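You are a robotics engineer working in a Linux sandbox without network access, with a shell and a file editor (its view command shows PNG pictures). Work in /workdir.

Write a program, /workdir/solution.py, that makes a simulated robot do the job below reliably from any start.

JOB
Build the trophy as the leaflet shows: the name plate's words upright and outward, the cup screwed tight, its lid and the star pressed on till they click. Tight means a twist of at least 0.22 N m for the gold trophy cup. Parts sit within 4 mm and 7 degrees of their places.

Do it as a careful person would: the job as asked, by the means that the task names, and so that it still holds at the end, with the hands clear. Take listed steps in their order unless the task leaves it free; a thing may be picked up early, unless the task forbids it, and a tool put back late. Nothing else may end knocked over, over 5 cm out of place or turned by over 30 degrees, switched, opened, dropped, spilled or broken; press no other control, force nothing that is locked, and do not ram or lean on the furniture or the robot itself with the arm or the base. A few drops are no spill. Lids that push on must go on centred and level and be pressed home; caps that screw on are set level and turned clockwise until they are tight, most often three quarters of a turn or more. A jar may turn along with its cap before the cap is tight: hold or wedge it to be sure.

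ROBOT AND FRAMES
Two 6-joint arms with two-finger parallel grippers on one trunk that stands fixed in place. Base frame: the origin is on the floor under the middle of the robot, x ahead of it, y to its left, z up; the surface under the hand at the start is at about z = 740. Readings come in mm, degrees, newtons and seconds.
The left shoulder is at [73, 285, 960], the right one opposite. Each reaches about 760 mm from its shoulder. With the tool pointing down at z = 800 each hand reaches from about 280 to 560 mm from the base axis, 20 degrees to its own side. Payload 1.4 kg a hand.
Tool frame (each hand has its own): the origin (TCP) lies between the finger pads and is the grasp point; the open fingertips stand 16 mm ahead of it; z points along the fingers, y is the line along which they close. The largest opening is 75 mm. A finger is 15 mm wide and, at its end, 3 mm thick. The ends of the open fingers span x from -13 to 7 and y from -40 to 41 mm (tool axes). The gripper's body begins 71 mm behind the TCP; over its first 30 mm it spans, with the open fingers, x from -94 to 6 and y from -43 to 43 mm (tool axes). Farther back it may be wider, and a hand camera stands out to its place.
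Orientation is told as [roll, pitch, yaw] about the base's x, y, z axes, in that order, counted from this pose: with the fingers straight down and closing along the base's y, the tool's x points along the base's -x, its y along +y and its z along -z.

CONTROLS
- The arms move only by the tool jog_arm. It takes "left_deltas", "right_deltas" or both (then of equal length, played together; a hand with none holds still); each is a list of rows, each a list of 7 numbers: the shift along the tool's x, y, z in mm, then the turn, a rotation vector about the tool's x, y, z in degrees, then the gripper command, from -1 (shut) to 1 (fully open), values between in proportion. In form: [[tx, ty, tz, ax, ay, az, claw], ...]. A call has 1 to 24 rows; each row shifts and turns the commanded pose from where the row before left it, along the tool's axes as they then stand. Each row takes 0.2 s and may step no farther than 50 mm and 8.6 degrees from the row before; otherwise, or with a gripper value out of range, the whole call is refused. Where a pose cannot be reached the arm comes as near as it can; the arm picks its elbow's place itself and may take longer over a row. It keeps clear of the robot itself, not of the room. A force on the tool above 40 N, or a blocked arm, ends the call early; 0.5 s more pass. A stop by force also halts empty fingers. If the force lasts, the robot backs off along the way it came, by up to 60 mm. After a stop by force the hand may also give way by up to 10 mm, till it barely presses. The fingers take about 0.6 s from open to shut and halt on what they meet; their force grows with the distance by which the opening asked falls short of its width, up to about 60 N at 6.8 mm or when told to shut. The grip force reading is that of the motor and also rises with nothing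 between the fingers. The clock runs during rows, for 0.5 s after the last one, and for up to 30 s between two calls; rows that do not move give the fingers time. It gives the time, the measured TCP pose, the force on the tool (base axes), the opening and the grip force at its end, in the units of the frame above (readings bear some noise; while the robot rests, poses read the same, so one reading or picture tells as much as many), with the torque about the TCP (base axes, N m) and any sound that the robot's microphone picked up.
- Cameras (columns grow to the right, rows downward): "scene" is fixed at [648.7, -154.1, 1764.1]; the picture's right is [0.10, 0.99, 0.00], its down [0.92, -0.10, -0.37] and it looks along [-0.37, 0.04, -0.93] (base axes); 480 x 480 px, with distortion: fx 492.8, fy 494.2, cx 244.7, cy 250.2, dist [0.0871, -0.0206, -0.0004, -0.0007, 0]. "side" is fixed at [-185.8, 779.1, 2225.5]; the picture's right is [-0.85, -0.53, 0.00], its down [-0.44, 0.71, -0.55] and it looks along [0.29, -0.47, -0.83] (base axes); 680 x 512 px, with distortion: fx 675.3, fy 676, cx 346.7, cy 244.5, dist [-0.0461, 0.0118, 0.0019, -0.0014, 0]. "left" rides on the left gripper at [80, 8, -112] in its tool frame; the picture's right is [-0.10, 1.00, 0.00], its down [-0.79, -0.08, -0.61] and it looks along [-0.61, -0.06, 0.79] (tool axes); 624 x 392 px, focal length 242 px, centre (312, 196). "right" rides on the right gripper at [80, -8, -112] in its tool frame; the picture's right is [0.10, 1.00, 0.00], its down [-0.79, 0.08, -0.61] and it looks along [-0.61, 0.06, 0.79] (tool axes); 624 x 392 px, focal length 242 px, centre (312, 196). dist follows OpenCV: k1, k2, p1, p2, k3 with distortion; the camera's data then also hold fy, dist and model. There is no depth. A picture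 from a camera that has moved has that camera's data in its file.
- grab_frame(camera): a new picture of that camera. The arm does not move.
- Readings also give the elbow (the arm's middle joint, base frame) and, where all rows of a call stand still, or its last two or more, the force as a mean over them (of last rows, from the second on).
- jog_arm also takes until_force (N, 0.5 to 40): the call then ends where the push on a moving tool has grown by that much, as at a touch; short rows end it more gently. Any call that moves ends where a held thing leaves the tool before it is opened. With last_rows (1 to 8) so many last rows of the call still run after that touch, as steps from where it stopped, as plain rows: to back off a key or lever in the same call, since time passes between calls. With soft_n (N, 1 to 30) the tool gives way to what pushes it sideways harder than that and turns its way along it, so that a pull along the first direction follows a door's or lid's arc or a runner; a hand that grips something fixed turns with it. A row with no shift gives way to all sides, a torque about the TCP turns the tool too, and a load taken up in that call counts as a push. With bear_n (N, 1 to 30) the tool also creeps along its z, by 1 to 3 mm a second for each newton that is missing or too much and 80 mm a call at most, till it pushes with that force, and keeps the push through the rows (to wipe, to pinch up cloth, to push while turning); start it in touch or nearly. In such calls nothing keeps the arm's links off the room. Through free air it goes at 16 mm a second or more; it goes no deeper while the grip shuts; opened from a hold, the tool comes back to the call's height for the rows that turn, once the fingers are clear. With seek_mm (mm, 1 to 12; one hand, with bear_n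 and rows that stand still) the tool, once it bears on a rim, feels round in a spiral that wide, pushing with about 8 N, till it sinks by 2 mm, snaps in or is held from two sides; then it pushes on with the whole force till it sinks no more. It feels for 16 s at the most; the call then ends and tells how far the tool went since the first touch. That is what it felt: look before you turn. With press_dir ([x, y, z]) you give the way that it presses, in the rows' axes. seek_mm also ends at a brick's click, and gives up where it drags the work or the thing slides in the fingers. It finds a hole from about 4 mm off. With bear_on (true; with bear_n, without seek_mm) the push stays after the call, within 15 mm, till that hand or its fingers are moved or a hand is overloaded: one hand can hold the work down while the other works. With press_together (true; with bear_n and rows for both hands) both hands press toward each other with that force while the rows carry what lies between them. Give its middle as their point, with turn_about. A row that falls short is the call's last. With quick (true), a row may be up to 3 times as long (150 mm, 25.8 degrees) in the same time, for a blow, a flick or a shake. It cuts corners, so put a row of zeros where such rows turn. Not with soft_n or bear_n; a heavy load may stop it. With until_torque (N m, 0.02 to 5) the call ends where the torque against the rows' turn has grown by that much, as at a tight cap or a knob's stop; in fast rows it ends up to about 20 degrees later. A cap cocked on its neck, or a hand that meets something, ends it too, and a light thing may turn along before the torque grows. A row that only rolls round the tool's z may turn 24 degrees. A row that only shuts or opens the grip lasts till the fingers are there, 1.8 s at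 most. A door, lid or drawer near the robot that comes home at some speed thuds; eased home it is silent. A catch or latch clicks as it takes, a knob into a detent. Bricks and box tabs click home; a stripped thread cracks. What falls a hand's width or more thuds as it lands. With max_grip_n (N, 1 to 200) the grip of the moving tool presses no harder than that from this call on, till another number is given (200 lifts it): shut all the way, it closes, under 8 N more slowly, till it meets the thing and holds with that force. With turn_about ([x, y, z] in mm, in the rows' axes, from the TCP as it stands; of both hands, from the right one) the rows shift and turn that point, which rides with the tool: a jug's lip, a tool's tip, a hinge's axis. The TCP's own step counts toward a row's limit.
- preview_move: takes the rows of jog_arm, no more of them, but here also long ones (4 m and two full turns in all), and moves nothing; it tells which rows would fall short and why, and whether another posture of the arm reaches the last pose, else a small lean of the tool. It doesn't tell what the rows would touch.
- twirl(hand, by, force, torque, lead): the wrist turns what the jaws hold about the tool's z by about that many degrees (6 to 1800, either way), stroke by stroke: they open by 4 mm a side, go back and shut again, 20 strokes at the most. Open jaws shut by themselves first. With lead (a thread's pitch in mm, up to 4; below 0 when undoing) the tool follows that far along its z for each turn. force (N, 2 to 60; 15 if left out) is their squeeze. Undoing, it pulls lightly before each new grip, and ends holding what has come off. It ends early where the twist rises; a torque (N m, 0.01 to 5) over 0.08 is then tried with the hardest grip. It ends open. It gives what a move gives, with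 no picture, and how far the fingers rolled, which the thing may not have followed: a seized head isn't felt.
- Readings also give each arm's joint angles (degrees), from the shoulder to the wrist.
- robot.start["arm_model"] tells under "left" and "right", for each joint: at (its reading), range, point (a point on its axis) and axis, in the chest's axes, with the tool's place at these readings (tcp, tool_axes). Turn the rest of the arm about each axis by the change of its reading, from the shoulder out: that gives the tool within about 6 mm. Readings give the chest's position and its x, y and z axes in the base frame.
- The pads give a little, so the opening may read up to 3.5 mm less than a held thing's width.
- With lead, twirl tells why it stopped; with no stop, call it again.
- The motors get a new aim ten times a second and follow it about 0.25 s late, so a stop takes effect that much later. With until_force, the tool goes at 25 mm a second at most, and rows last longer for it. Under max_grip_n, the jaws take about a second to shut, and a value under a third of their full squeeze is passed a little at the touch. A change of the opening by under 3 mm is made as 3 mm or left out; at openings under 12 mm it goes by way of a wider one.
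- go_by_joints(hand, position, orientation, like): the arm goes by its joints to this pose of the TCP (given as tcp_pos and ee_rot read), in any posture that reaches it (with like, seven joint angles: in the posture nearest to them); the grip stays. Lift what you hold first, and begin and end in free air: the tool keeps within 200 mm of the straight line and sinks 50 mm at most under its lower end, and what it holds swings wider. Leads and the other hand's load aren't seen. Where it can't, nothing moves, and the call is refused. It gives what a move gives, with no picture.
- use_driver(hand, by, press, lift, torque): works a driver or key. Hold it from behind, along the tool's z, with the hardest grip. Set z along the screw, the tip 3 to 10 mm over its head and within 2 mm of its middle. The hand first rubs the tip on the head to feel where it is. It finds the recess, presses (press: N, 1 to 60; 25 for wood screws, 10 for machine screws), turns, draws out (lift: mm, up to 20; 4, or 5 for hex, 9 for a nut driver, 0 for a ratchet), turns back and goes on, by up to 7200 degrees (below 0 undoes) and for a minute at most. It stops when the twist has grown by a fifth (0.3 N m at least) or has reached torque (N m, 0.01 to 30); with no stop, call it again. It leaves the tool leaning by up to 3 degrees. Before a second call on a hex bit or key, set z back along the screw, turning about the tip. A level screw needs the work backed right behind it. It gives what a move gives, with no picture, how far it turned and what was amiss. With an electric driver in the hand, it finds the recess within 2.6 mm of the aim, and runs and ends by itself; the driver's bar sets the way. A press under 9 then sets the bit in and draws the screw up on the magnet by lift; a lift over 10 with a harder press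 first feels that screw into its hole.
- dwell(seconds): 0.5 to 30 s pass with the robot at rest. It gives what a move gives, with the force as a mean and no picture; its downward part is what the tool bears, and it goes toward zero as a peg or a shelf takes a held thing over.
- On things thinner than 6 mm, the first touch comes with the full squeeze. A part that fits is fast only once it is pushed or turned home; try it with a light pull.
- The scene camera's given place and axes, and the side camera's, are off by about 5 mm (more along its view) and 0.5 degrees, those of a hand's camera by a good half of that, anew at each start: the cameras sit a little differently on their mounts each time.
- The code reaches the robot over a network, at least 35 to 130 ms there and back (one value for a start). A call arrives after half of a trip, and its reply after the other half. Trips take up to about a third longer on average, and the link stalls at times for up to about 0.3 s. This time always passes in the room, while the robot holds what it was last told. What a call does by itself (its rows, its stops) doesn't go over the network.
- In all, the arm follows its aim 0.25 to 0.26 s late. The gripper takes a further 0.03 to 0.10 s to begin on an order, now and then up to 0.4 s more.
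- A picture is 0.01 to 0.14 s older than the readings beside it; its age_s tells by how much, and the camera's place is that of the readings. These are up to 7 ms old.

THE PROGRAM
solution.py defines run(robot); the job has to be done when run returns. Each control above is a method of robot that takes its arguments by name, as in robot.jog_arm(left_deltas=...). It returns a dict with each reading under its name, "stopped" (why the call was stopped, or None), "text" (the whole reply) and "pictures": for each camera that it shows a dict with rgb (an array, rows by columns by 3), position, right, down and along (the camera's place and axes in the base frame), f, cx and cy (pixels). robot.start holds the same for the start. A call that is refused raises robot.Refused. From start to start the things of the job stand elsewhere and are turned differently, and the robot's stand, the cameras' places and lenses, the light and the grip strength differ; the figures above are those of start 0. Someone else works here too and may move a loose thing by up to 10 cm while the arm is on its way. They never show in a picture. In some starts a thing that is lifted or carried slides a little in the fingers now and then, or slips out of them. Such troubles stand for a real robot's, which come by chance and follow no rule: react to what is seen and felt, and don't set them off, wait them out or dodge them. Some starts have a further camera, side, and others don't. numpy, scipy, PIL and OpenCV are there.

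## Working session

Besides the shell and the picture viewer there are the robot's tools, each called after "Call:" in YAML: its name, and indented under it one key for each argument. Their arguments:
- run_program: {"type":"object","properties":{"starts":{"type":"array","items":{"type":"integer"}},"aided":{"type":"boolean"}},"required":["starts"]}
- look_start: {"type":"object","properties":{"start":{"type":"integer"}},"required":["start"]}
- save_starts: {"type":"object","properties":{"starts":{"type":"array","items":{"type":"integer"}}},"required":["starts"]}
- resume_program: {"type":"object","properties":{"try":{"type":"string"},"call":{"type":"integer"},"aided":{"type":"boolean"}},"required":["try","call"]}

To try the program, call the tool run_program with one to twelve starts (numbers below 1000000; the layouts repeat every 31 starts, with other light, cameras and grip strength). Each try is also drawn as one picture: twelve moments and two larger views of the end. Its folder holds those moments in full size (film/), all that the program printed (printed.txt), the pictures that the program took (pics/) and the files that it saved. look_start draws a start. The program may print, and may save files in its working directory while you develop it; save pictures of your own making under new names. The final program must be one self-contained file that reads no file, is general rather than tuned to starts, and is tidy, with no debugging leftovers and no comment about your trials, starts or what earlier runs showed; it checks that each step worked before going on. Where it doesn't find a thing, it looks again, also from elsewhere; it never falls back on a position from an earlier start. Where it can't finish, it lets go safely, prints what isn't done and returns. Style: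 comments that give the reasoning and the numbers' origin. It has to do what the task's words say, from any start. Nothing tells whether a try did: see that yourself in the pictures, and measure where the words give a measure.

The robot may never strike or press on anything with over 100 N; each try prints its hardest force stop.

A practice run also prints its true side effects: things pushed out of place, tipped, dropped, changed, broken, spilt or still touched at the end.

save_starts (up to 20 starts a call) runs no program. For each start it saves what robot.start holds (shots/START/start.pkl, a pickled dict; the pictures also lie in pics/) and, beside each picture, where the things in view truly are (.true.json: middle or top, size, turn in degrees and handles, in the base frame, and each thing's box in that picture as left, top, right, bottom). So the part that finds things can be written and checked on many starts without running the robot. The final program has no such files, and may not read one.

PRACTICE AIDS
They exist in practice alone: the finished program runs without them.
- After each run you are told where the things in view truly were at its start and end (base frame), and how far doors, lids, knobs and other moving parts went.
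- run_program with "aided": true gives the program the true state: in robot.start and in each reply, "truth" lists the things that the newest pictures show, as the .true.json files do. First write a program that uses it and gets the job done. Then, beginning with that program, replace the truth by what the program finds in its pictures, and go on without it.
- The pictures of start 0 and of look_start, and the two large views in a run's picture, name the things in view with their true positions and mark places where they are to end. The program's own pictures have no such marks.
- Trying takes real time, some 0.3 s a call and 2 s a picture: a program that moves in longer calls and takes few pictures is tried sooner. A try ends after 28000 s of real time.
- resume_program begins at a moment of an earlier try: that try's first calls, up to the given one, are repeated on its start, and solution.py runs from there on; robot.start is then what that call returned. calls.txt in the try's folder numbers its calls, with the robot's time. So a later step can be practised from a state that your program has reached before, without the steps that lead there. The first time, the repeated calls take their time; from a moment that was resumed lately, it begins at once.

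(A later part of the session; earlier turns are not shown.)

```bash
cd /workdir && ls && wc -l src/* && cat src/j_job.py
```

```text
build.py
cal1.py
cal2.py
cal3.py
cal4.py
dev.py
dev2.py
devhook.py
ed.py
ex1.py
ex10.py
ex11.py
ex12.py
ex13.py
ex14.py
ex15.py
ex16.py
ex2.py
ex3.py
ex4.py
ex5.py
ex6.py
ex7.py
ex8.py
ex9.py
kin.py
kin2.py
lab.py
mont.py
pics
runs
seg0.py
sh.py
shots
show.sh
solution.py
src
start0
summ.py
tmp
truth.py
vis0.py
x1.py
x2.py
x3.py
x4.py
x5.py
x6.py
x7.py
x8.py
   144 src/a_geo.py
   161 src/b_shapes.py
    65 src/c_parts.py
   191 src/d_view.py
   216 src/e_find.py
   198 src/f_arm.py
   143 src/g_room.py
   320 src/h_bench.py
   255 src/i_hands.py
   464 src/j_job.py
    13 src/z_run.py
  2170 total


# ---------------------------------------------------------------------------------------------
# The job.
# ---------------------------------------------------------------------------------------------

CUP_TURNING = Grip(54, 2, 55.2, 60, 20, np.arange(0, -360, -10), [0])


def crowding(arm, tools, opening, other, other_tool, other_opening):
    """How awkwardly near to the other hand each of these tool poses brings a hand's body."""
    own, theirs = (S[S[:, 3] > 0] for S in (hand_spheres(arm.side, opening), hand_spheres(other.side, other_opening)))
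    gap = np.array([(cdist(carry(tool, own[:, :3]), carry(other_tool, theirs[:, :3])) - own[:, 3:] - theirs[:, 3]).min() for tool in tools])
    return np.where(gap > 25, (np.maximum(70 - gap, 0) / 15) ** 2, np.inf)


class Job(Handler):
    def near_arm(self):
        return min(self.arms, key=self.radius)

    def radius(self, arm):
        return norm((place(self.poses['base']) - shoulder(arm.side))[:2])

    def site_prices(self, spots):
        """How ill each spot suits the building: cup, lid and star need an upright tool high over it."""
        prices = []
        for arm in self.arms:
            radius = norm((spots - shoulder(arm.side))[:, :2], axis=1)
            far = sum(norm((place(T) - shoulder(arm.side))[:2]) > 570 for name, T in self.poses.items() if name in ROUND)
            prices.append(((radius - 285) / 35) ** 2 + 0.7 * far)
        return np.min(prices, 0)

    def plate_plan(self):
        return self.plan('plate', self.poses['base'][None] @ SEATS['plate'], rises=(0, 45), skip=('base',))

    def site_for_plate(self):
        """A pose for the base in which the plate can be brought to its holder, if possible on a good site."""
        here = self.poses['base']
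        spots, spare = self.free_spots('base', 66)
        # Should the base be shifted while one hand holds the plate, the other has to be able to reach it.
        farthest = np.max([norm((spots - shoulder(arm.side))[:, :2], axis=1) for arm in self.arms], 0)
        prices = np.minimum(self.site_prices(spots), 12) + (np.maximum(90 - spare, 0) / 30) ** 2 + \
            np.minimum((np.maximum(farthest - 520, 0) / 25) ** 2, 20)
        try:
            for patience in range(20):
                self.note('base', None)
                wish = self.plan('plate', all_ways(spots, SEATS['plate']), np.repeat(prices, len(ANY_WAY)), (0, 45))
                if wish is None:
                    break
                site = wish.target @ inverse(SEATS['plate'])
                self.note('base', site)
                fitting = self.plate_plan()
                self.note('base', here)
                moving = self.plan('base', site @ turn(Z, ANY_WAY))
                if fitting and moving and fitting.cost < wish.cost + 2 and moving.cost < 4 + patience:
                    return site
                prices[norm(spots - place(site), axis=1) < 70] += 5
        finally:
            self.note('base', here)
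        return None

    def turn_base_for_plate(self):
        """Moves and turns the base, unless the plate can easily be put in as it stands."""
        plan = self.plate_plan()
        if plan and plan.cost < (8 if plan.arm.held else 5 + plan.grip.price) and norm(place(plan.target) - shoulder(plan.arm.side)) < 560:
            return
        site = self.site_for_plate()
        for _ in range(0 if site is None else 2):
            self.move('base', site @ turn(Z, ANY_WAY), 30 * (ANY_WAY > 0))
            if norm(rotvec(site @ inverse(self.poses['base']))) < 10:
                break

    def ensure_site(self):
        """Moves the base, while its rod is still bare, to where an arm can finish the trophy."""
        for _ in range(3):
            if 220 < self.radius(self.near_arm()) < 345:
                return
            spots, spare = self.free_spots('base', 66)
            prices = self.site_prices(spots) + (np.maximum(70 - spare, 0) / 30) ** 2
            self.move('base', all_ways(spots), np.repeat(prices, len(ANY_WAY)))

    # --- Feeling a part in ---------------------------------------------------------------------

    def lead(self, arm, *poses, pace=2):
        """Leads the held part through these poses; where it can't follow, it presses with 0.5 N a mm."""
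        arm.line(*(pose @ inverse(arm.hold) for pose in poses), pace=pace, free=False)

    def present(self, arm, pose):
        """Brings the held part's underside as exactly as can be to that pose, in free air."""
        arm.settle(pose @ inverse(arm.hold), place(arm.hold))

    def slot_plate(self, arm, seat, side):
        """Feeds the plate into its slot, first the lower corner on that side. Tells whether it went in.

        The slot has well under a mm of play, but its back is the block's face, which stands from
        18 mm (the rails' tops) to 25 mm over the seat: each corner in turn is leant on that.
        """
        corner = np.array([31.0 * side, 1, 0])

        def pose(out, back, up, dip, lead):
            return seat @ shift(side * out, back, up) @ about(corner, turn(Z, side * lead) @ turn(Y, side * dip) @ turn(X, 1.5))

        def reached():
            return (carry(inverse(seat) @ arm.pose @ arm.hold, corner) - corner) * [side, 1, 1]

        def back_out():
            self.lead(arm, pose(-2.5, min(reached()[1], 0) - 1, 28, 3, 0), pace=4)
            return False

        for _ in range(3):
            self.present(arm, pose(-2.5, -4, 22, 6, 2))
            if 20.3 < reached()[2] < 23.5:
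                break
        print('    before', reached())  #DBG
        self.lead(arm, pose(-2.5, 2.5, 22, 6, 2))
        face = reached()[1]
        print('    leant', reached(), arm.force)  #DBG
        if abs(face) > 3.3:
            return back_out()
        # Down the face, then along it till the corner meets the end of the slot.
        self.lead(arm, pose(-2.5, face + 1.5, 21, 6, 2), pose(-2.5, face + 1.5, 14.5, 6, 2), pose(5, face + 1.5, 14.5, 6, 2))
        end = reached()[0]
        print('    corner', reached(), arm.force)  #DBG
        if end > 3.5 or reached()[2] > 16.3:
            return back_out()
        self.lead(arm, pose(end + 1, face + 1, 14.5, 6, 2), pose(end + 1, face + 1, 14.5, 6, -2), pose(end, face + 1, 8, 2, -1.5))
        print('    both', reached(), arm.force)  #DBG
        if place(inverse(seat) @ arm.pose @ arm.hold)[2] > 13.5:
            return back_out()
        self.lead(arm, seat @ shift(*reached()[:2] * [side, 1], 0), pace=3)
        print('    home', reached(), arm.force)  #DBG
        return reached()[2] < 4 or back_out()

    def insert_plate(self):
        self.turn_base_for_plate()
        mark('base')  #DBG
        plan = self.plate_plan()
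        if plan is None:
            raise Trouble('there is no way to bring the plate to its holder')
        arm = plan.arm
        self.fetch('plate', plan)
        self.travel(arm, shift(45 * Z) @ self.poses['base'] @ SEATS['plate'] @ inverse(arm.hold))
        mark('hover')  #DBG
        for side in (1, -1) * 3:
            self.present(arm, self.locate(arm, 'base') @ SEATS['plate'] @ shift(0, -5, 30))
            seat = self.locate(arm, 'base') @ SEATS['plate']
            if self.plate_plan() is None:
                raise Trouble('the plate has shifted in the fingers')
            if self.slot_plate(arm, seat, side):
                return self.release(arm, SEATS['plate'])
        raise Trouble('the plate does not go into its holder')

    def release(self, arm, seat):
        """Lets go of the held part on the trophy, and checks that it has come to that seat."""
        name, self.lost_at = arm.held, place(self.poses['base'])
        self.let_go(arm, max(self.top('base'), carry(arm.pose @ arm.hold, MODELS[name].points)[:, 2].max()))
        if not self.seated(self.observe(arm), name, seat):
            raise Trouble(f'the {name} is not seen on its seat')
        self.build(name, seat)

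    def find_hole(self, arm, entry):
        """Taps the held part down lightly here and there round the entry pose, till it sinks in.

        Returns the pose at which it entered. The holes have about 1 mm of play, and the arm lands
        about as far from its aim; so each tap goes where the odds are best after the misses so far.
        """
        def offset():
            return place(arm.pose @ arm.hold) - place(entry)

        def tap(aim, level):
            self.present(arm, shift(*aim, level + 4.5) @ entry)
            before = offset()
            self.lead(arm, shift(*aim, level - 4.5) @ entry, pace=2.5)
            print('    tap', aim, before, offset(), arm.force)  #DBG
            return before, offset()

        # A first tap beside the hole tells the height at which the part is stopped.
        aim = 5 * arm.pose[:2, 1]
        touch = tap(aim, 0)[1]
        level, drift = touch[2] - 0.5, 0.4 * (touch[:2] - aim)
        # A picture errs mostly along its line of sight, so that height also tells where the hole is;
        # what is left is mostly within 1.5 mm, but at times 4 mm.
        sight = place(entry) - place(arm.rig.camera(arm.q))
        grid = np.moveaxis(np.mgrid[-6:6.01:0.25, -6:6.01:0.25], 0, -1)
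        odds = (1 + (norm(grid - 0.6 * level * sight[:2] / sight[2], axis=2) / 1.5) ** 2) ** -2
        for _ in range(32):
            aim = grid[np.unravel_index(cv2.GaussianBlur(odds, (0, 0), 3).argmax(), odds.shape)] - drift
            before, touch = tap(aim, level)
            middle = (before + touch)[:2] / 2
            if touch[2] < level - 1.3:
                self.lead(arm, shift(*middle, level - 7) @ entry)
                print('    deeper', offset(), arm.force)  #DBG
                if offset()[2] < level - 3:
                    return shift(*middle, level) @ entry
            level += 0.4 * (touch[2] - level)
            drift += 0.3 * (touch[:2] - aim - drift)
            for spot in (middle, touch[:2]):
                odds *= 1 - 0.65 * np.exp(-norm(grid - spot, axis=2) ** 2)
        arm.unsure = True
        raise Trouble(f'the {arm.held} does not go in')

    def lower(self, arm, entry, way):
        """Leads the held part that far down from the entry pose, in stages, and works it past what it catches on."""
        def depth():
            return (place(entry) - place(arm.pose @ arm.hold))[2]

        while depth() < way - 3.2:
            goal = min(depth() + np.clip(depth(), 7, 16), way)
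            for aside in np.array([(0, 0), (1, 0), (-1, 0), (0, 1), (0, -1), (2, 2), (-2, -2), (2, -2), (-2, 2)]) * 1.5:
                self.lead(arm, shift(*aside, -goal - 1) @ entry, pace=5)
                print('    lower', aside, goal, place(arm.pose @ arm.hold) - place(entry), arm.force)  #DBG
                if depth() > goal - 3.2:
                    break
            else:
                raise Trouble(f'the {arm.held} is caught on the way down')

    def bring(self, name, height, lean, spins=ANY_WAY):
        """Fetches a part, by way of a nearer spot if need be, and holds it over the trophy."""
        for relays in range(5):
            # Farther out than 430 mm an arm stops too unsurely to find a hole.
            near = self.near_arm()
            grasps = self.grasps(name, [arm for arm in self.arms if arm is near or self.radius(arm) < 430], GRIPS[name][:1])
            entries = self.poses['base'] @ shift(height * Z) @ turn(Z, np.array(spins))
            plan = self.plan(name, entries, rises=(0, 25, -10), skip=('base', 'rod'), lean=lean, grasps=grasps)
            # An awkward posture is also a less well measured one, so a second handling pays.
            if plan and (plan.cost < 4 or relays or plan.arm.held):
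                break
            if name == 'star' and not near.held:
                self.pass_star(near)
            else:
                self.relay(name, near)
        else:
            raise Trouble(f'the {name} cannot be brought to the trophy')
        arm = plan.arm
        print('  bring', name, arm.name, round(plan.cost, 1), round(angle(plan.tool[:3, 2], -Z)), round(self.radius(arm)))  #DBG
        self.fetch(name, plan)
        self.travel(arm, shift(25 * Z) @ plan.target @ inverse(arm.hold))
        entry = inverse(self.poses['base']) @ plan.target
        self.present(arm, shift(10 * Z) @ self.over(arm, entry))
        return arm, self.over(arm, entry)

    def over(self, arm, entry):
        """A pose given in the base's frame, placed by a fresh picture of the trophy."""
        point = carry(self.locate(arm, 'base'), place(entry))
        return at(point, self.poses['base'] @ entry)

    def relay(self, name, arm):
        """Moves a part to where that arm has it at hand."""
        spots, spare = self.free_spots(name, 32)
        self.lay(name, spots, ((norm((spots - shoulder(arm.side))[:, :2], axis=1) - 400) / 50) ** 2 + (np.maximum(80 - spare, 0) / 20) ** 2)

    def thread(self, name):
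        arm, entry = self.bring(name, ROD_TIP, 25)
        mark('over ' + name)  #DBG
        if name == 'column':
            # It is wide enough to go over the rod unaided, but has to find the dish, whose rim is 8 mm high.
            rim = SEATS[name][2, 3] + 8
            self.lead(arm, shift((rim + 10 - ROD_TIP) * Z) @ entry, pace=8)
            entry, way = self.find_hole(arm, at(carry(self.locate(arm, 'base'), rim * Z), entry)), 8
        else:
            # Down the rod to the seat, or till the rod's tip is 8 mm from the palm.
            entry = self.find_hole(arm, entry)
            tool = entry @ inverse(arm.hold)
            way = min(ROD_TIP - SEATS[name][2, 3], (carry(inverse(tool), place(entry))[2] + 63) / -tool[2, 2])
        self.lower(arm, entry, way)
        self.release(arm, SEATS[name])

    # --- The cup, its lid and the star ---------------------------------------------------------

    def place_cup(self):
        arm, entry = self.bring('cup', ROD_TIP, 25)
        mark('over cup')  #DBG
        self.find_hole(arm, entry)
        self.release(arm, self.seat('cup'))

    def best_stroke(self):
        """The arm, and the tool's poses in the cup's frame, for the longest clockwise turn up to 180 degrees."""
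        cup = self.poses['base'] @ self.built['cup']
        tools = CUP_TURNING.tools_for(cup)
        best = (-np.inf,)
        for arm in self.arms:
            cost = self.strain(arm, [tools, shift(3 * Z) @ tools], 75, ('base', 'rod'))
            for first, length in itertools.product(range(36), range(5, 20)):
                span = (first + np.arange(length)) % 36
                best = max(best, ((3 - cost[span]).sum(), arm, inverse(cup) @ tools[span]), key=lambda option: option[0])
        if len(best) == 1:
            raise Trouble('the cup is out of reach for turning')
        return best[1:]

    def screw_cup(self):
        """Turns the cup, stroke by stroke, till the twist is well over 0.22 N m.

        The base would turn along at 0.15 N m, so the hand bears down on it meanwhile. It then slips
        at about 0.5 N m, which also keeps the thread from being forced.
        """
        arm, tools = self.best_stroke()
        self.park(arm.other)
        arm.open(75)
        self.travel(arm, backed(self.poses['base'] @ self.built['cup'] @ tools[0], self.top('base')))
        twists, turned, press, base = [], 0, 12, self.poses['base']
        while turned < 360 * (THREAD + 3):
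            cup = self.take_cup(arm, at(place(self.locate(arm, 'base')), base), tools[0])
            for first in range(0, len(tools) - 1, 3):
                arm.push = -press * Z
                arm.line(*cup @ tools[first:first + 4], pace=12, free=False)
                turned += 10 * len(tools[first + 1:first + 4])
                twists.append(arm.read('torque')[2])
                rise = min(twists[-2:]) - np.median(twists[:12])
                press = 18 if rise > 0.08 or turned > 360 * (THREAD - 1) else press
                print('    twist', turned, twists[-1], round((arm.command - arm.motors)[5], 1), arm.force, place(arm.pose) - place(cup @ tools[min(first + 3, len(tools) - 1)]))  #DBG
                if rise > 0.3:
                    break
            arm.press(0)
            arm.open(75)
            self.built['cup'] = shift(max(THREAD - turned / 360, 0) * Z) @ SEATS['cup']
            if rise > 0.3:
                return self.let_go(arm, self.top('base'))
            arm.line(*cup @ tools[::-1], pace=15)
        raise Trouble('the cup does not come tight')

    def press_home(self, arm, name):
        """Bears down harder and harder till the click is heard."""
        for newtons in range(10, 56, 5):
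            if 'snap' not in arm.heard:
                arm.press(newtons)
                print('    press', newtons, arm.force, place(arm.pose), arm.heard)  #DBG
        arm.press(0)
        if 'snap' not in arm.heard:
            raise Trouble(f'the {name} does not click')
        self.clicked.add(name)

    def fit_lid(self):
        self.face_arm(self.near_arm())
        arm, entry = self.bring('lid', SEATS['lid'][2, 3] + 6, 15)
        mark('over lid')  #DBG
        arm.heard = ''
        self.find_hole(arm, entry)
        self.press_home(arm, 'lid')
        self.release(arm, SEATS['lid'])

    def face_arm(self, arm):
        """Turns the trophy by its cup, clockwise, till the plate faces the arm or away from it."""
        for _ in range(4):
            self.read_heading(arm)
            base = self.poses['base']
            degrees = (heading(base[:3, 1]) - heading(place(base) - shoulder(arm.side)) + 30) % 180 - 30
            if degrees < 30:
                return
            turner, tools = self.best_stroke()
            spare = max(len(tools) - round(degrees / 10) - 1, 0)
            tools = tools[spare // 2:len(tools) - (spare + 1) // 2]
            self.park(turner.other)
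            if turner.held:
                self.put_away(turner)
            turner.open(75)
            self.travel(turner, backed(base @ self.built['cup'] @ tools[0], self.top('base')))
            cup = self.take_cup(turner, self.locate(turner, 'base'), tools[0])
            turner.line(*cup @ tools, pace=8, free=False)
            self.let_go(turner, self.top('base'))
        raise Trouble('the trophy does not turn')

    def take_cup(self, arm, base, tool):
        """Shuts the jaws on the cup's rim. Returns the cup's pose, at the height at which the hand has come to rest."""
        cup = base @ self.built['cup']
        arm.settle(cup @ tool)
        if abs(arm.shut(CUP_TURNING.squeeze) - CUP_TURNING.width + 1) > 3:
            raise Trouble('the fingers did not close on the cup as they should')
        return shift((arm.pose - cup @ tool)[2, 3] * Z) @ cup

    def pass_star(self, taker):
        """Gets the star into the taker's hand.

        It lies flat and can only be taken across its flat, but has to be put in along its axis. So
        the other hand picks it up by its lower points and holds it out.
        """
        giver, (grip, holding) = taker.other, GRIPS['star'][:2]
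        spots = np.mgrid[280:461:60, -120:121:80, 900:1061:80].reshape(3, -1).T
        wrists = (turn(X, np.arange(-60, 61, 20))[:, None] @ turn(Z, np.arange(-90, 91, 30))).reshape(-1, 4, 4)
        tools = (np.array([facing(taker.side, spot, np.arange(10, 91, 20)) for spot in spots])[..., None, :, :] @ wrists).reshape(-1, 4, 4)
        prices = self.strain(taker, [tools, tools @ shift(-70 * Z)], 60, ()) + (np.degrees(np.arccos(-tools[:, 2, 2])) / 25) ** 2
        meetings, prices = tools[prices < 30] @ inverse(grip.tools[0]), prices[prices < 30]
        for _ in range(3):
            grasps = [(giver, holding, tools, taking + crowding(giver, tools, holding.width, taker, grip.tools[0], 60))
                      for _, _, tools, taking in self.grasps('star', [giver], [holding]) if len(tools) and taking.min() < 4]
            plan = self.plan('star', meetings, prices, (0,), lean=120, grasps=grasps)
            if plan:
                break
            self.relay('star', giver)
        else:
            raise Trouble('the star cannot be held out')
        print('  pass', round(plan.cost, 1), place(plan.target), giver.rig.joints(plan.target @ plan.tool), taker.rig.joints(plan.target @ grip.tools[0]))  #DBG
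        self.fetch('star', plan)
        mark('fetched')  #DBG
        self.travel(giver, plan.target @ inverse(giver.hold))
        self.observe(giver)
        taker.open(60)
        star = giver.pose @ giver.hold
        self.lost_at = place(star)
        self.travel(taker, star @ grip.tools[0] @ shift(-70 * Z))
        mark('met')  #DBG
        for back in (35, 12):
            star = self.sight_held_out(taker, star)
            taker.settle(star @ grip.tools[0] @ shift(-back * Z), tries=2)
        taker.line(star @ grip.tools[0], pace=4)
        self.close_on(taker, 'star', grip, star, star @ grip.tools[0])
        giver.open(giver.opening + 12)
        self.withdraw(giver, giver.pose @ shift(-60 * Z))
        self.park(giver)
        giver.open(75)
        self.observe(taker)

    def sight_held_out(self, taker, guess):
        """The pose of the star in the other hand, from a picture of the taker's camera."""
        view, giver = taker.look(), taker.other
        hand = fingers(giver.opening, 1).moved(guess @ inverse(giver.hold))
        fit = view.fit(MODELS['star'], guess, (4, 4, 4, 2, 2, 2), 14, hand)
        print('    held out', round(fit.support, 2), place(inverse(guess) @ fit.pose), rotvec(inverse(guess) @ fit.pose))  #DBG
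        if fit.support < 0.45:
            giver.unsure = True
            raise Trouble('the star is not seen in the other hand')
        return fit.pose

    def fit_star(self):
        self.face_arm(self.near_arm())
        arm, entry = self.bring('star', SEATS['star'][2, 3] + 8, 34, [0, 180])
        mark('over star')  #DBG
        arm.heard = ''
        entry = self.find_hole(arm, entry)
        self.press_home(arm, 'star')
        self.release(arm, at(place(SEATS['star']), inverse(self.poses['base']) @ entry))

    def attempt(self, part, step, *arguments):
        """Does a step; after a mishap it takes stock and, unless its part is in place by then, begins again."""
        for tries in range(8):
            try:
                if tries and self.poses:
                    self.recover()
                if part not in self.built:
                    step(*arguments)
                return
            except (Trouble, self.link.robot.Refused) as trouble:
                print(f'Mishap: {trouble}.')
                print(' ' + '>'.join(f.name for f in traceback.extract_tb(sys.exc_info()[2])[1:])); tr(self, *TT); mark('mishap')  #DBG
        raise Trouble('too many mishaps')

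    def steps(self):
        """What the leaflet asks, in its order: (what is then done, the part that it adds, the step, its arguments)."""
        return [('kit found', None, self.survey),
                ('name plate put in', 'plate', self.insert_plate),
                ('base within reach', None, self.ensure_site),
                *((f'{name} put on', name, self.thread, name) for name in ('drum', 'dish', 'column', 'top', 'stem')),
                ('cup put on', 'cup', self.place_cup),
                ('cup screwed tight', None, self.screw_cup),
                ('lid pressed on', 'lid', self.fit_lid),
                ('star pressed on', 'star', self.fit_star)]

    def stand_clear(self):
        """Sets down whatever is still held, and takes both hands away."""
        for arm in self.arms:
            for action in (self.retreat, lambda arm: arm.held and self.put_away(arm), self.park):
                try:
                    action(arm)
                except (Trouble, self.link.robot.Refused) as trouble:
                    print(f'Mishap: {trouble}.')
```

```bash
cd /workdir && cat src/i_hands.py
```

```text
# ---------------------------------------------------------------------------------------------
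# Fetching things and setting them down.
# ---------------------------------------------------------------------------------------------

ANY_WAY = np.arange(0, 360, 15)


class Grip:
    """How the pads meet a part.

    height: on the z axis of a frame in the part. ahead: of the TCP. width: of the part there.
    squeeze: in N. floor: the fingertips' least height. spins, leans: the tool's turns about
    that axis and from it. price: counts against this grip in planning.
    """

    def __init__(self, height, ahead, width, squeeze, floor, spins=ANY_WAY, leans=np.arange(0, 360, 5), frame=np.eye(4), price=0):
        self.width, self.squeeze, self.floor, self.frame, self.price = width, squeeze, floor, frame, price
        self.pads = carry(frame, height * Z)
        pad = shift(0.45 * ahead - 4, 0, ahead)         # on the finger's slanting middle line
        tools = frame @ shift(height * Z) @ turn(Z, spins)[:, None] @ turn(Y, -np.array(leans)) @ DOWN @ inverse(pad)
        self.tools = tools.reshape(-1, 4, 4)

    def tools_for(self, pose):
        """The tool's poses on a part at that pose, with the jaws closing level and the fingers pointing down."""
        tools, frame = pose @ self.tools, pose @ self.frame
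        tools = tools[(abs(tools[..., 2, 1]) < 0.06) & (tools[..., 2, 2] < -0.45)]
        floor = frame[2, 3] + self.floor if frame[2, 2] > 0.9 else TABLE - 1.5
        return shift(np.maximum(floor - fingertip_height(tools), 0)[:, None] * Z) @ tools


def across_star(x, y, spin, width):
    """A grip on the lying star, at that place from its middle."""
    return Grip(5, 9, width, 25, -1.5, [spin, spin + 180], frame=inverse(STAR_LYING) @ shift(x, y, 0))


# The plate is best held by its ends, where the camera sees its face; its leans keep the hand off the rod.
# The star's grips: to put it in, to hold it out by its lower points, and four more to move it.
GRIPS = {'base': [Grip(125, 0, 6, 60, 60)],
         'plate': [Grip(33, 9, 62, 50, 27, [90], np.arange(40, 120, 5)),
                   Grip(33, 9, 2, 50, 27, [0, 180], np.r_[-50:-10:5, 60], price=10)],
         'drum': [Grip(9, 9, 55.7, 40, 1)],
         'dish': [Grip(4, 10, 53.6, 40, -1.5)],
         'column': [Grip(60, 0, 39.1, 30, 20)],
         'top': [Grip(10, 9, 47.7, 40, 1)],
         'stem': [Grip(26, 4, 24, 40, 6)],
         'cup': [Grip(54, 2, 55.2, 40, 20)],
         'lid': [Grip(26, 8, 15.8, 40, 19)],
         'star': [Grip(35.9, 5, 36.1, 60, 0, [90], [22]), across_star(0, 16, 90, 22.3), across_star(0, -5.8, 90, 36.1),
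                  across_star(0, 5.6, 0, 49), across_star(3.5, 4.9, 54, 36.1), across_star(-3.5, 4.9, -54, 36.1)]}
FINGERTIP = np.array([[x, 0, FINGER[-1][0], 1] for x in FINGER[-1][1:3]])
BASE_WEIGHT = 8.0                               # N, as the arm felt it

# A way to move a thing: the arm, its grip, the tool's pose in the thing's frame, and where to.
Plan = namedtuple('Plan', 'cost arm grip tool target')


def fingertip_height(tools):
    return (tools[..., 2, :] @ FINGERTIP.T).min(-1)


def backed(tools, top):
    """The tool poses drawn back along their own axes, till the fingertips are 22 mm over that height."""
    length = np.clip((top + 22 - fingertip_height(tools)) / np.maximum(-tools[..., 2, 2], 0.1), 35, 110)
    return tools @ shift(-length[..., None] * Z)


def all_ways(spots, rest=np.eye(4)):
    """Poses on these spots, in every heading."""
    return (shift(spots)[:, None] @ turn(Z, ANY_WAY) @ rest).reshape(-1, 4, 4)


class Handler(Bench):
    def strain(self, arm, stages, opening, skip):
        """How awkward it is to lead the tool through these stages (each an array of poses); inf if it can't."""
        q = arm.rig.joints(np.array(stages))
        spare = leeway(q).min(0)
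        cost = np.full(len(spare), np.inf)
        q, spare, able = q[:, spare > 1.5], spare[spare > 1.5], spare > 1.5
        if able.any():
            gap = self.room.clearance(arm, q, opening, skip=(*skip, 'other arm'), floor=False).min(0)
            cost[able] = (np.maximum(14 - spare, 0) / 5) ** 2 + ((q[0, :, 4] - 90) / 30) ** 2 + (q[0, :, 5] / 80) ** 2 + \
                np.where(gap > 1, (np.maximum(15 - gap, 0) / 7) ** 2, np.inf)
            # The robot's shelf shouldn't come between the camera and what the fingers hold.
            eye, aim = (place(np.array(stages)[:, able] @ T) for T in (arm.rig.mount, shift(25 * Z)))
            share = np.clip((eye - SHELF)[..., 2] / np.maximum(eye - aim, 1)[..., 2], 0, 1)
            cost[able] += (np.maximum(SHELF[0] + 20 - (eye[..., 0] + share * (aim - eye)[..., 0]).min(0), 0) / 8) ** 2
        return cost

    @staticmethod
    def company(name):
        """The obstacles that a hand has to come near in taking a thing."""
        return {'base': ('base', 'rod'), 'plate': ('plate', 'stand')}.get(name, (name,))

    def grasps(self, name, arms, grips):
        """For each arm and grip: the tool's poses in the thing's frame, and how awkward each is to take."""
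        for arm, grip in itertools.product(arms, grips):
            if arm.held == name and arm.grip is grip:
                yield arm, grip, inverse(arm.hold)[None], np.zeros(1)
            elif name in self.poses and not arm.held and len(tools := grip.tools_for(self.poses[name])):
                stages = [tools, backed(tools, self.top(name)), shift(20 * Z) @ tools]
                taking = grip.price + self.strain(arm, stages, min(grip.width + 24, 75), self.company(name))
                yield arm, grip, inverse(self.poses[name]) @ tools[taking < np.inf], taking[taking < np.inf]

    def plan(self, name, targets, prices=0.0, rises=(0, 30), skip=(), lean=60, grasps=None):
        """The easiest way to take a thing and bring it to one of the target poses, each with its price.

        rises: the heights over a target through which it has to pass. lean: the most that the tool
        may lean from the vertical there. Returns None if there is no way.
        """
        best = Plan(np.inf, *[None] * 4)
        for arm, grip, tools, taking in self.grasps(name, self.arms, GRIPS[name]) if grasps is None else grasps:
            leans = np.degrees(np.arccos(np.clip(-targets[:, 2, :3] @ tools[:, :3, 2].T, -1, 1)))
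            # A first sieve: the wrist can't be farther from the shoulder than the arm is long.
            spans = cdist(place(inverse(targets) @ shift(shoulder(arm.side))), place(tools @ shift(-44, 0, -240)))
            least = np.where((leans <= lean + 1) & (spans < 545), np.reshape(prices, (-1, 1)) + taking + (leans / 25) ** 2, np.inf)
            order = np.argsort(least, axis=None)
            for first in range(0, min(len(order), 40000), 500):
                m, n = np.unravel_index(order[first:first + 500], least.shape)
                if least[m[0], n[0]] >= best.cost:
                    break
                ends = targets[m] @ tools[n]
                stages = [shift(rise * Z) @ ends for rise in rises] + [shift(rises[0] * Z) @ ends @ shift(-50 * Z)]
                cost = least[m, n] + self.strain(arm, stages, min(grip.width + 24, 75), (*self.company(name), *skip))
                k = cost.argmin()
                if cost[k] < best.cost:
                    best = Plan(cost[k], arm, grip, tools[n[k]], targets[m[k]])
        return best if best.arm else None

    def close_on(self, arm, name, grip, pose, goal):
        """Shuts the jaws on a thing at that pose, with the tool at the goal."""
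        if norm(place(arm.pose) - place(goal)) > 2.5:
            arm.nudge(goal, free=False)
        width = arm.shut(grip.squeeze)
        print('    shut', name, width, place(arm.pose) - place(goal), rotvec(arm.pose @ inverse(goal)))  #DBG
        # The pads give by up to 3.5 mm.
        if not max(grip.width - 4.5, 0.5) < width < grip.width + 2.5:
            self.let_go(arm, carry(pose, self.model(name).points)[:, 2].max())
            raise Trouble(f'the fingers did not close on the {name} as they should')
        hold = inverse(arm.pose) @ pose
        arm.held, arm.grip, arm.hold = name, grip, shift(-carry(hold, grip.pads)[1] * Y) @ hold

    def fetch(self, name, plan):
        """Looks at the thing from close by, takes it, and lifts it clear."""
        arm = plan.arm
        self.park(arm.other)
        if arm.held == name:
            return
        arm.open(plan.grip.width + 24)
        self.travel(arm, backed(self.poses[name] @ plan.tool, self.top(name)))
        pose = self.locate(arm, name)
        goal = pose @ plan.tool
        arm.settle(backed(goal, self.top(name)), tries=1)
        # The last mm go straight down: fingertips that meet the table stay where they meet it.
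        near = shift(8 * Z) @ goal @ shift(-5 * Z)
        arm.line(near)
        arm.settle(near, tries=2)
        arm.line(near, shift(5 * Z) @ goal, goal, pace=3, free=False)
        self.close_on(arm, name, plan.grip, pose, goal)
        self.note(name, None)
        self.lost_at = place(pose)
        arm.push = BASE_WEIGHT * Z * (name == 'base')
        arm.line(shift(20 * Z) @ arm.pose, pace=6)
        self.observe(arm)

    def withdraw(self, arm, goal):
        """Moves the tool straight toward a pose, as far as the arm reaches and keeps off the robot itself."""
        poses = np.array([between(arm.pose, goal, part) for part in np.linspace(0, 1, 11)])
        q = arm.rig.joints(poses)
        centres, radii = self.room.body(arm, np.nan_to_num(q), arm.opening)
        gap = (self.room.own_gap(arm, np.nan_to_num(q), centres) - radii)[:, :-8].min(1)
        reached = np.cumprod((leeway(q) > min(leeway(arm.q) - 0.5, 1)) & (gap > min(gap[0] - 1, 3))).sum()
        if reached > 1:
            arm.line(poses[reached - 1])

    def let_go(self, arm, top):
        """Opens the fingers and draws them back till they are over that height."""
        arm.open(arm.opening + 20)
        self.withdraw(arm, backed(arm.pose, top))
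        if fingertip_height(arm.pose) < top + 10:
            self.withdraw(arm, shift((top + 20 - fingertip_height(arm.pose)) * Z) @ arm.pose)

    def set_down(self, arm, target):
        name = arm.held
        self.travel(arm, shift(25 * Z) @ target @ inverse(arm.hold))
        self.observe(arm)
        goal = target @ inverse(arm.hold)
        arm.settle(shift(8 * Z) @ goal, tries=1)
        arm.line(shift(-2 * Z) @ goal, pace=3, free=False)
        if arm.push.any():
            arm.press(0)
        if name == 'star':
            target = shift(*carry(target, MODELS[name].middle)[:2], TABLE) @ turn(Z, heading(target[:3, 2]) + 90) @ STAR_LYING
        self.note(name, target)
        self.let_go(arm, self.top(name))
        self.locate(arm, name)

    def free_spots(self, name, radius):
        """Places on the table with room for a thing of that radius, and the room to spare at each."""
        spots = np.dstack([self.room.centres, np.full(Room.CELLS, TABLE)])[::2, ::2].reshape(-1, 3)
        skip = (name, 'rod') if name == 'base' else (name,)
        spare = np.minimum(self.room.gap(spots, skip), 3 * (self.room.lookup(self.room.table, spots) - radius) + radius) - radius
        return spots[spare > 15], spare[spare > 15]

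    def put_away(self, arm):
        """Sets the held thing down on the nearest free spot."""
        name = arm.held
        spots, spare = self.free_spots(name, 66 if name == 'base' else 32)
        prices = norm((spots - place(arm.pose))[:, :2], axis=1) / 50 + (np.maximum(60 - spare, 0) / 20) ** 2
        self.lay(name, spots, prices)

    def lay(self, name, spots, prices):
        """Moves a thing to the best of these spots."""
        rest = resting(name)
        if any(arm.held and arm.grip is GRIPS['star'][0] for arm in self.arms):
            # Held along its axis, the star is stood on its peg at a slant, from which it sinks flat.
            rest = shift(0, STAR_MIDDLE, 3) @ turn(X, 52) @ turn(Z, 180)
        self.move(name, all_ways(spots, rest), np.repeat(prices, len(ANY_WAY)))

    def move(self, name, targets, prices=0.0):
        plan = self.plan(name, targets, prices)
        if plan is None:
            raise Trouble(f'there is no way to move the {name}')
        print('  move', name, plan.arm.name, round(plan.cost, 1), place(plan.target), heading(plan.target[:3, 0]), angle(plan.tool[:3, 2], -Z))  #DBG
        self.fetch(name, plan)
        self.set_down(plan.arm, plan.target)

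    def retreat(self, arm):
        """Takes a hand up out of harm's way, with what it still holds."""
        arm.resync()
        if arm.held and abs(arm.opening - arm.width) > min(0.5 * arm.width, 5):
            self.lost_at = place(arm.pose)
            arm.open(75)
        if arm.held == 'base':
            arm.push = BASE_WEIGHT * Z
            return self.put_away(arm)
        if not arm.held and arm.claw < 1:
            self.let_go(arm, TABLE)
        lowest = carry(arm.pose, self.load(arm))[:, 2].min() if arm.held else fingertip_height(arm.pose)
        over = self.top('base') if norm((place(arm.pose) - place(self.poses.get('base', DOWN)))[:2]) < 60 else TABLE + ROD_TIP
        if lowest < over + 20:
            self.withdraw(arm, shift((over + 25 - lowest) * Z) @ arm.pose)
        if not arm.held:
            arm.open(75)

    def recover(self):
        """After a mishap: finds out afresh where everything is."""
        for arm in self.arms:
            self.retreat(arm)
        self.take_stock()
        for arm in self.arms:
            if arm.unsure and arm.held != 'plate':
                self.put_away(arm)
            arm.unsure = False
```

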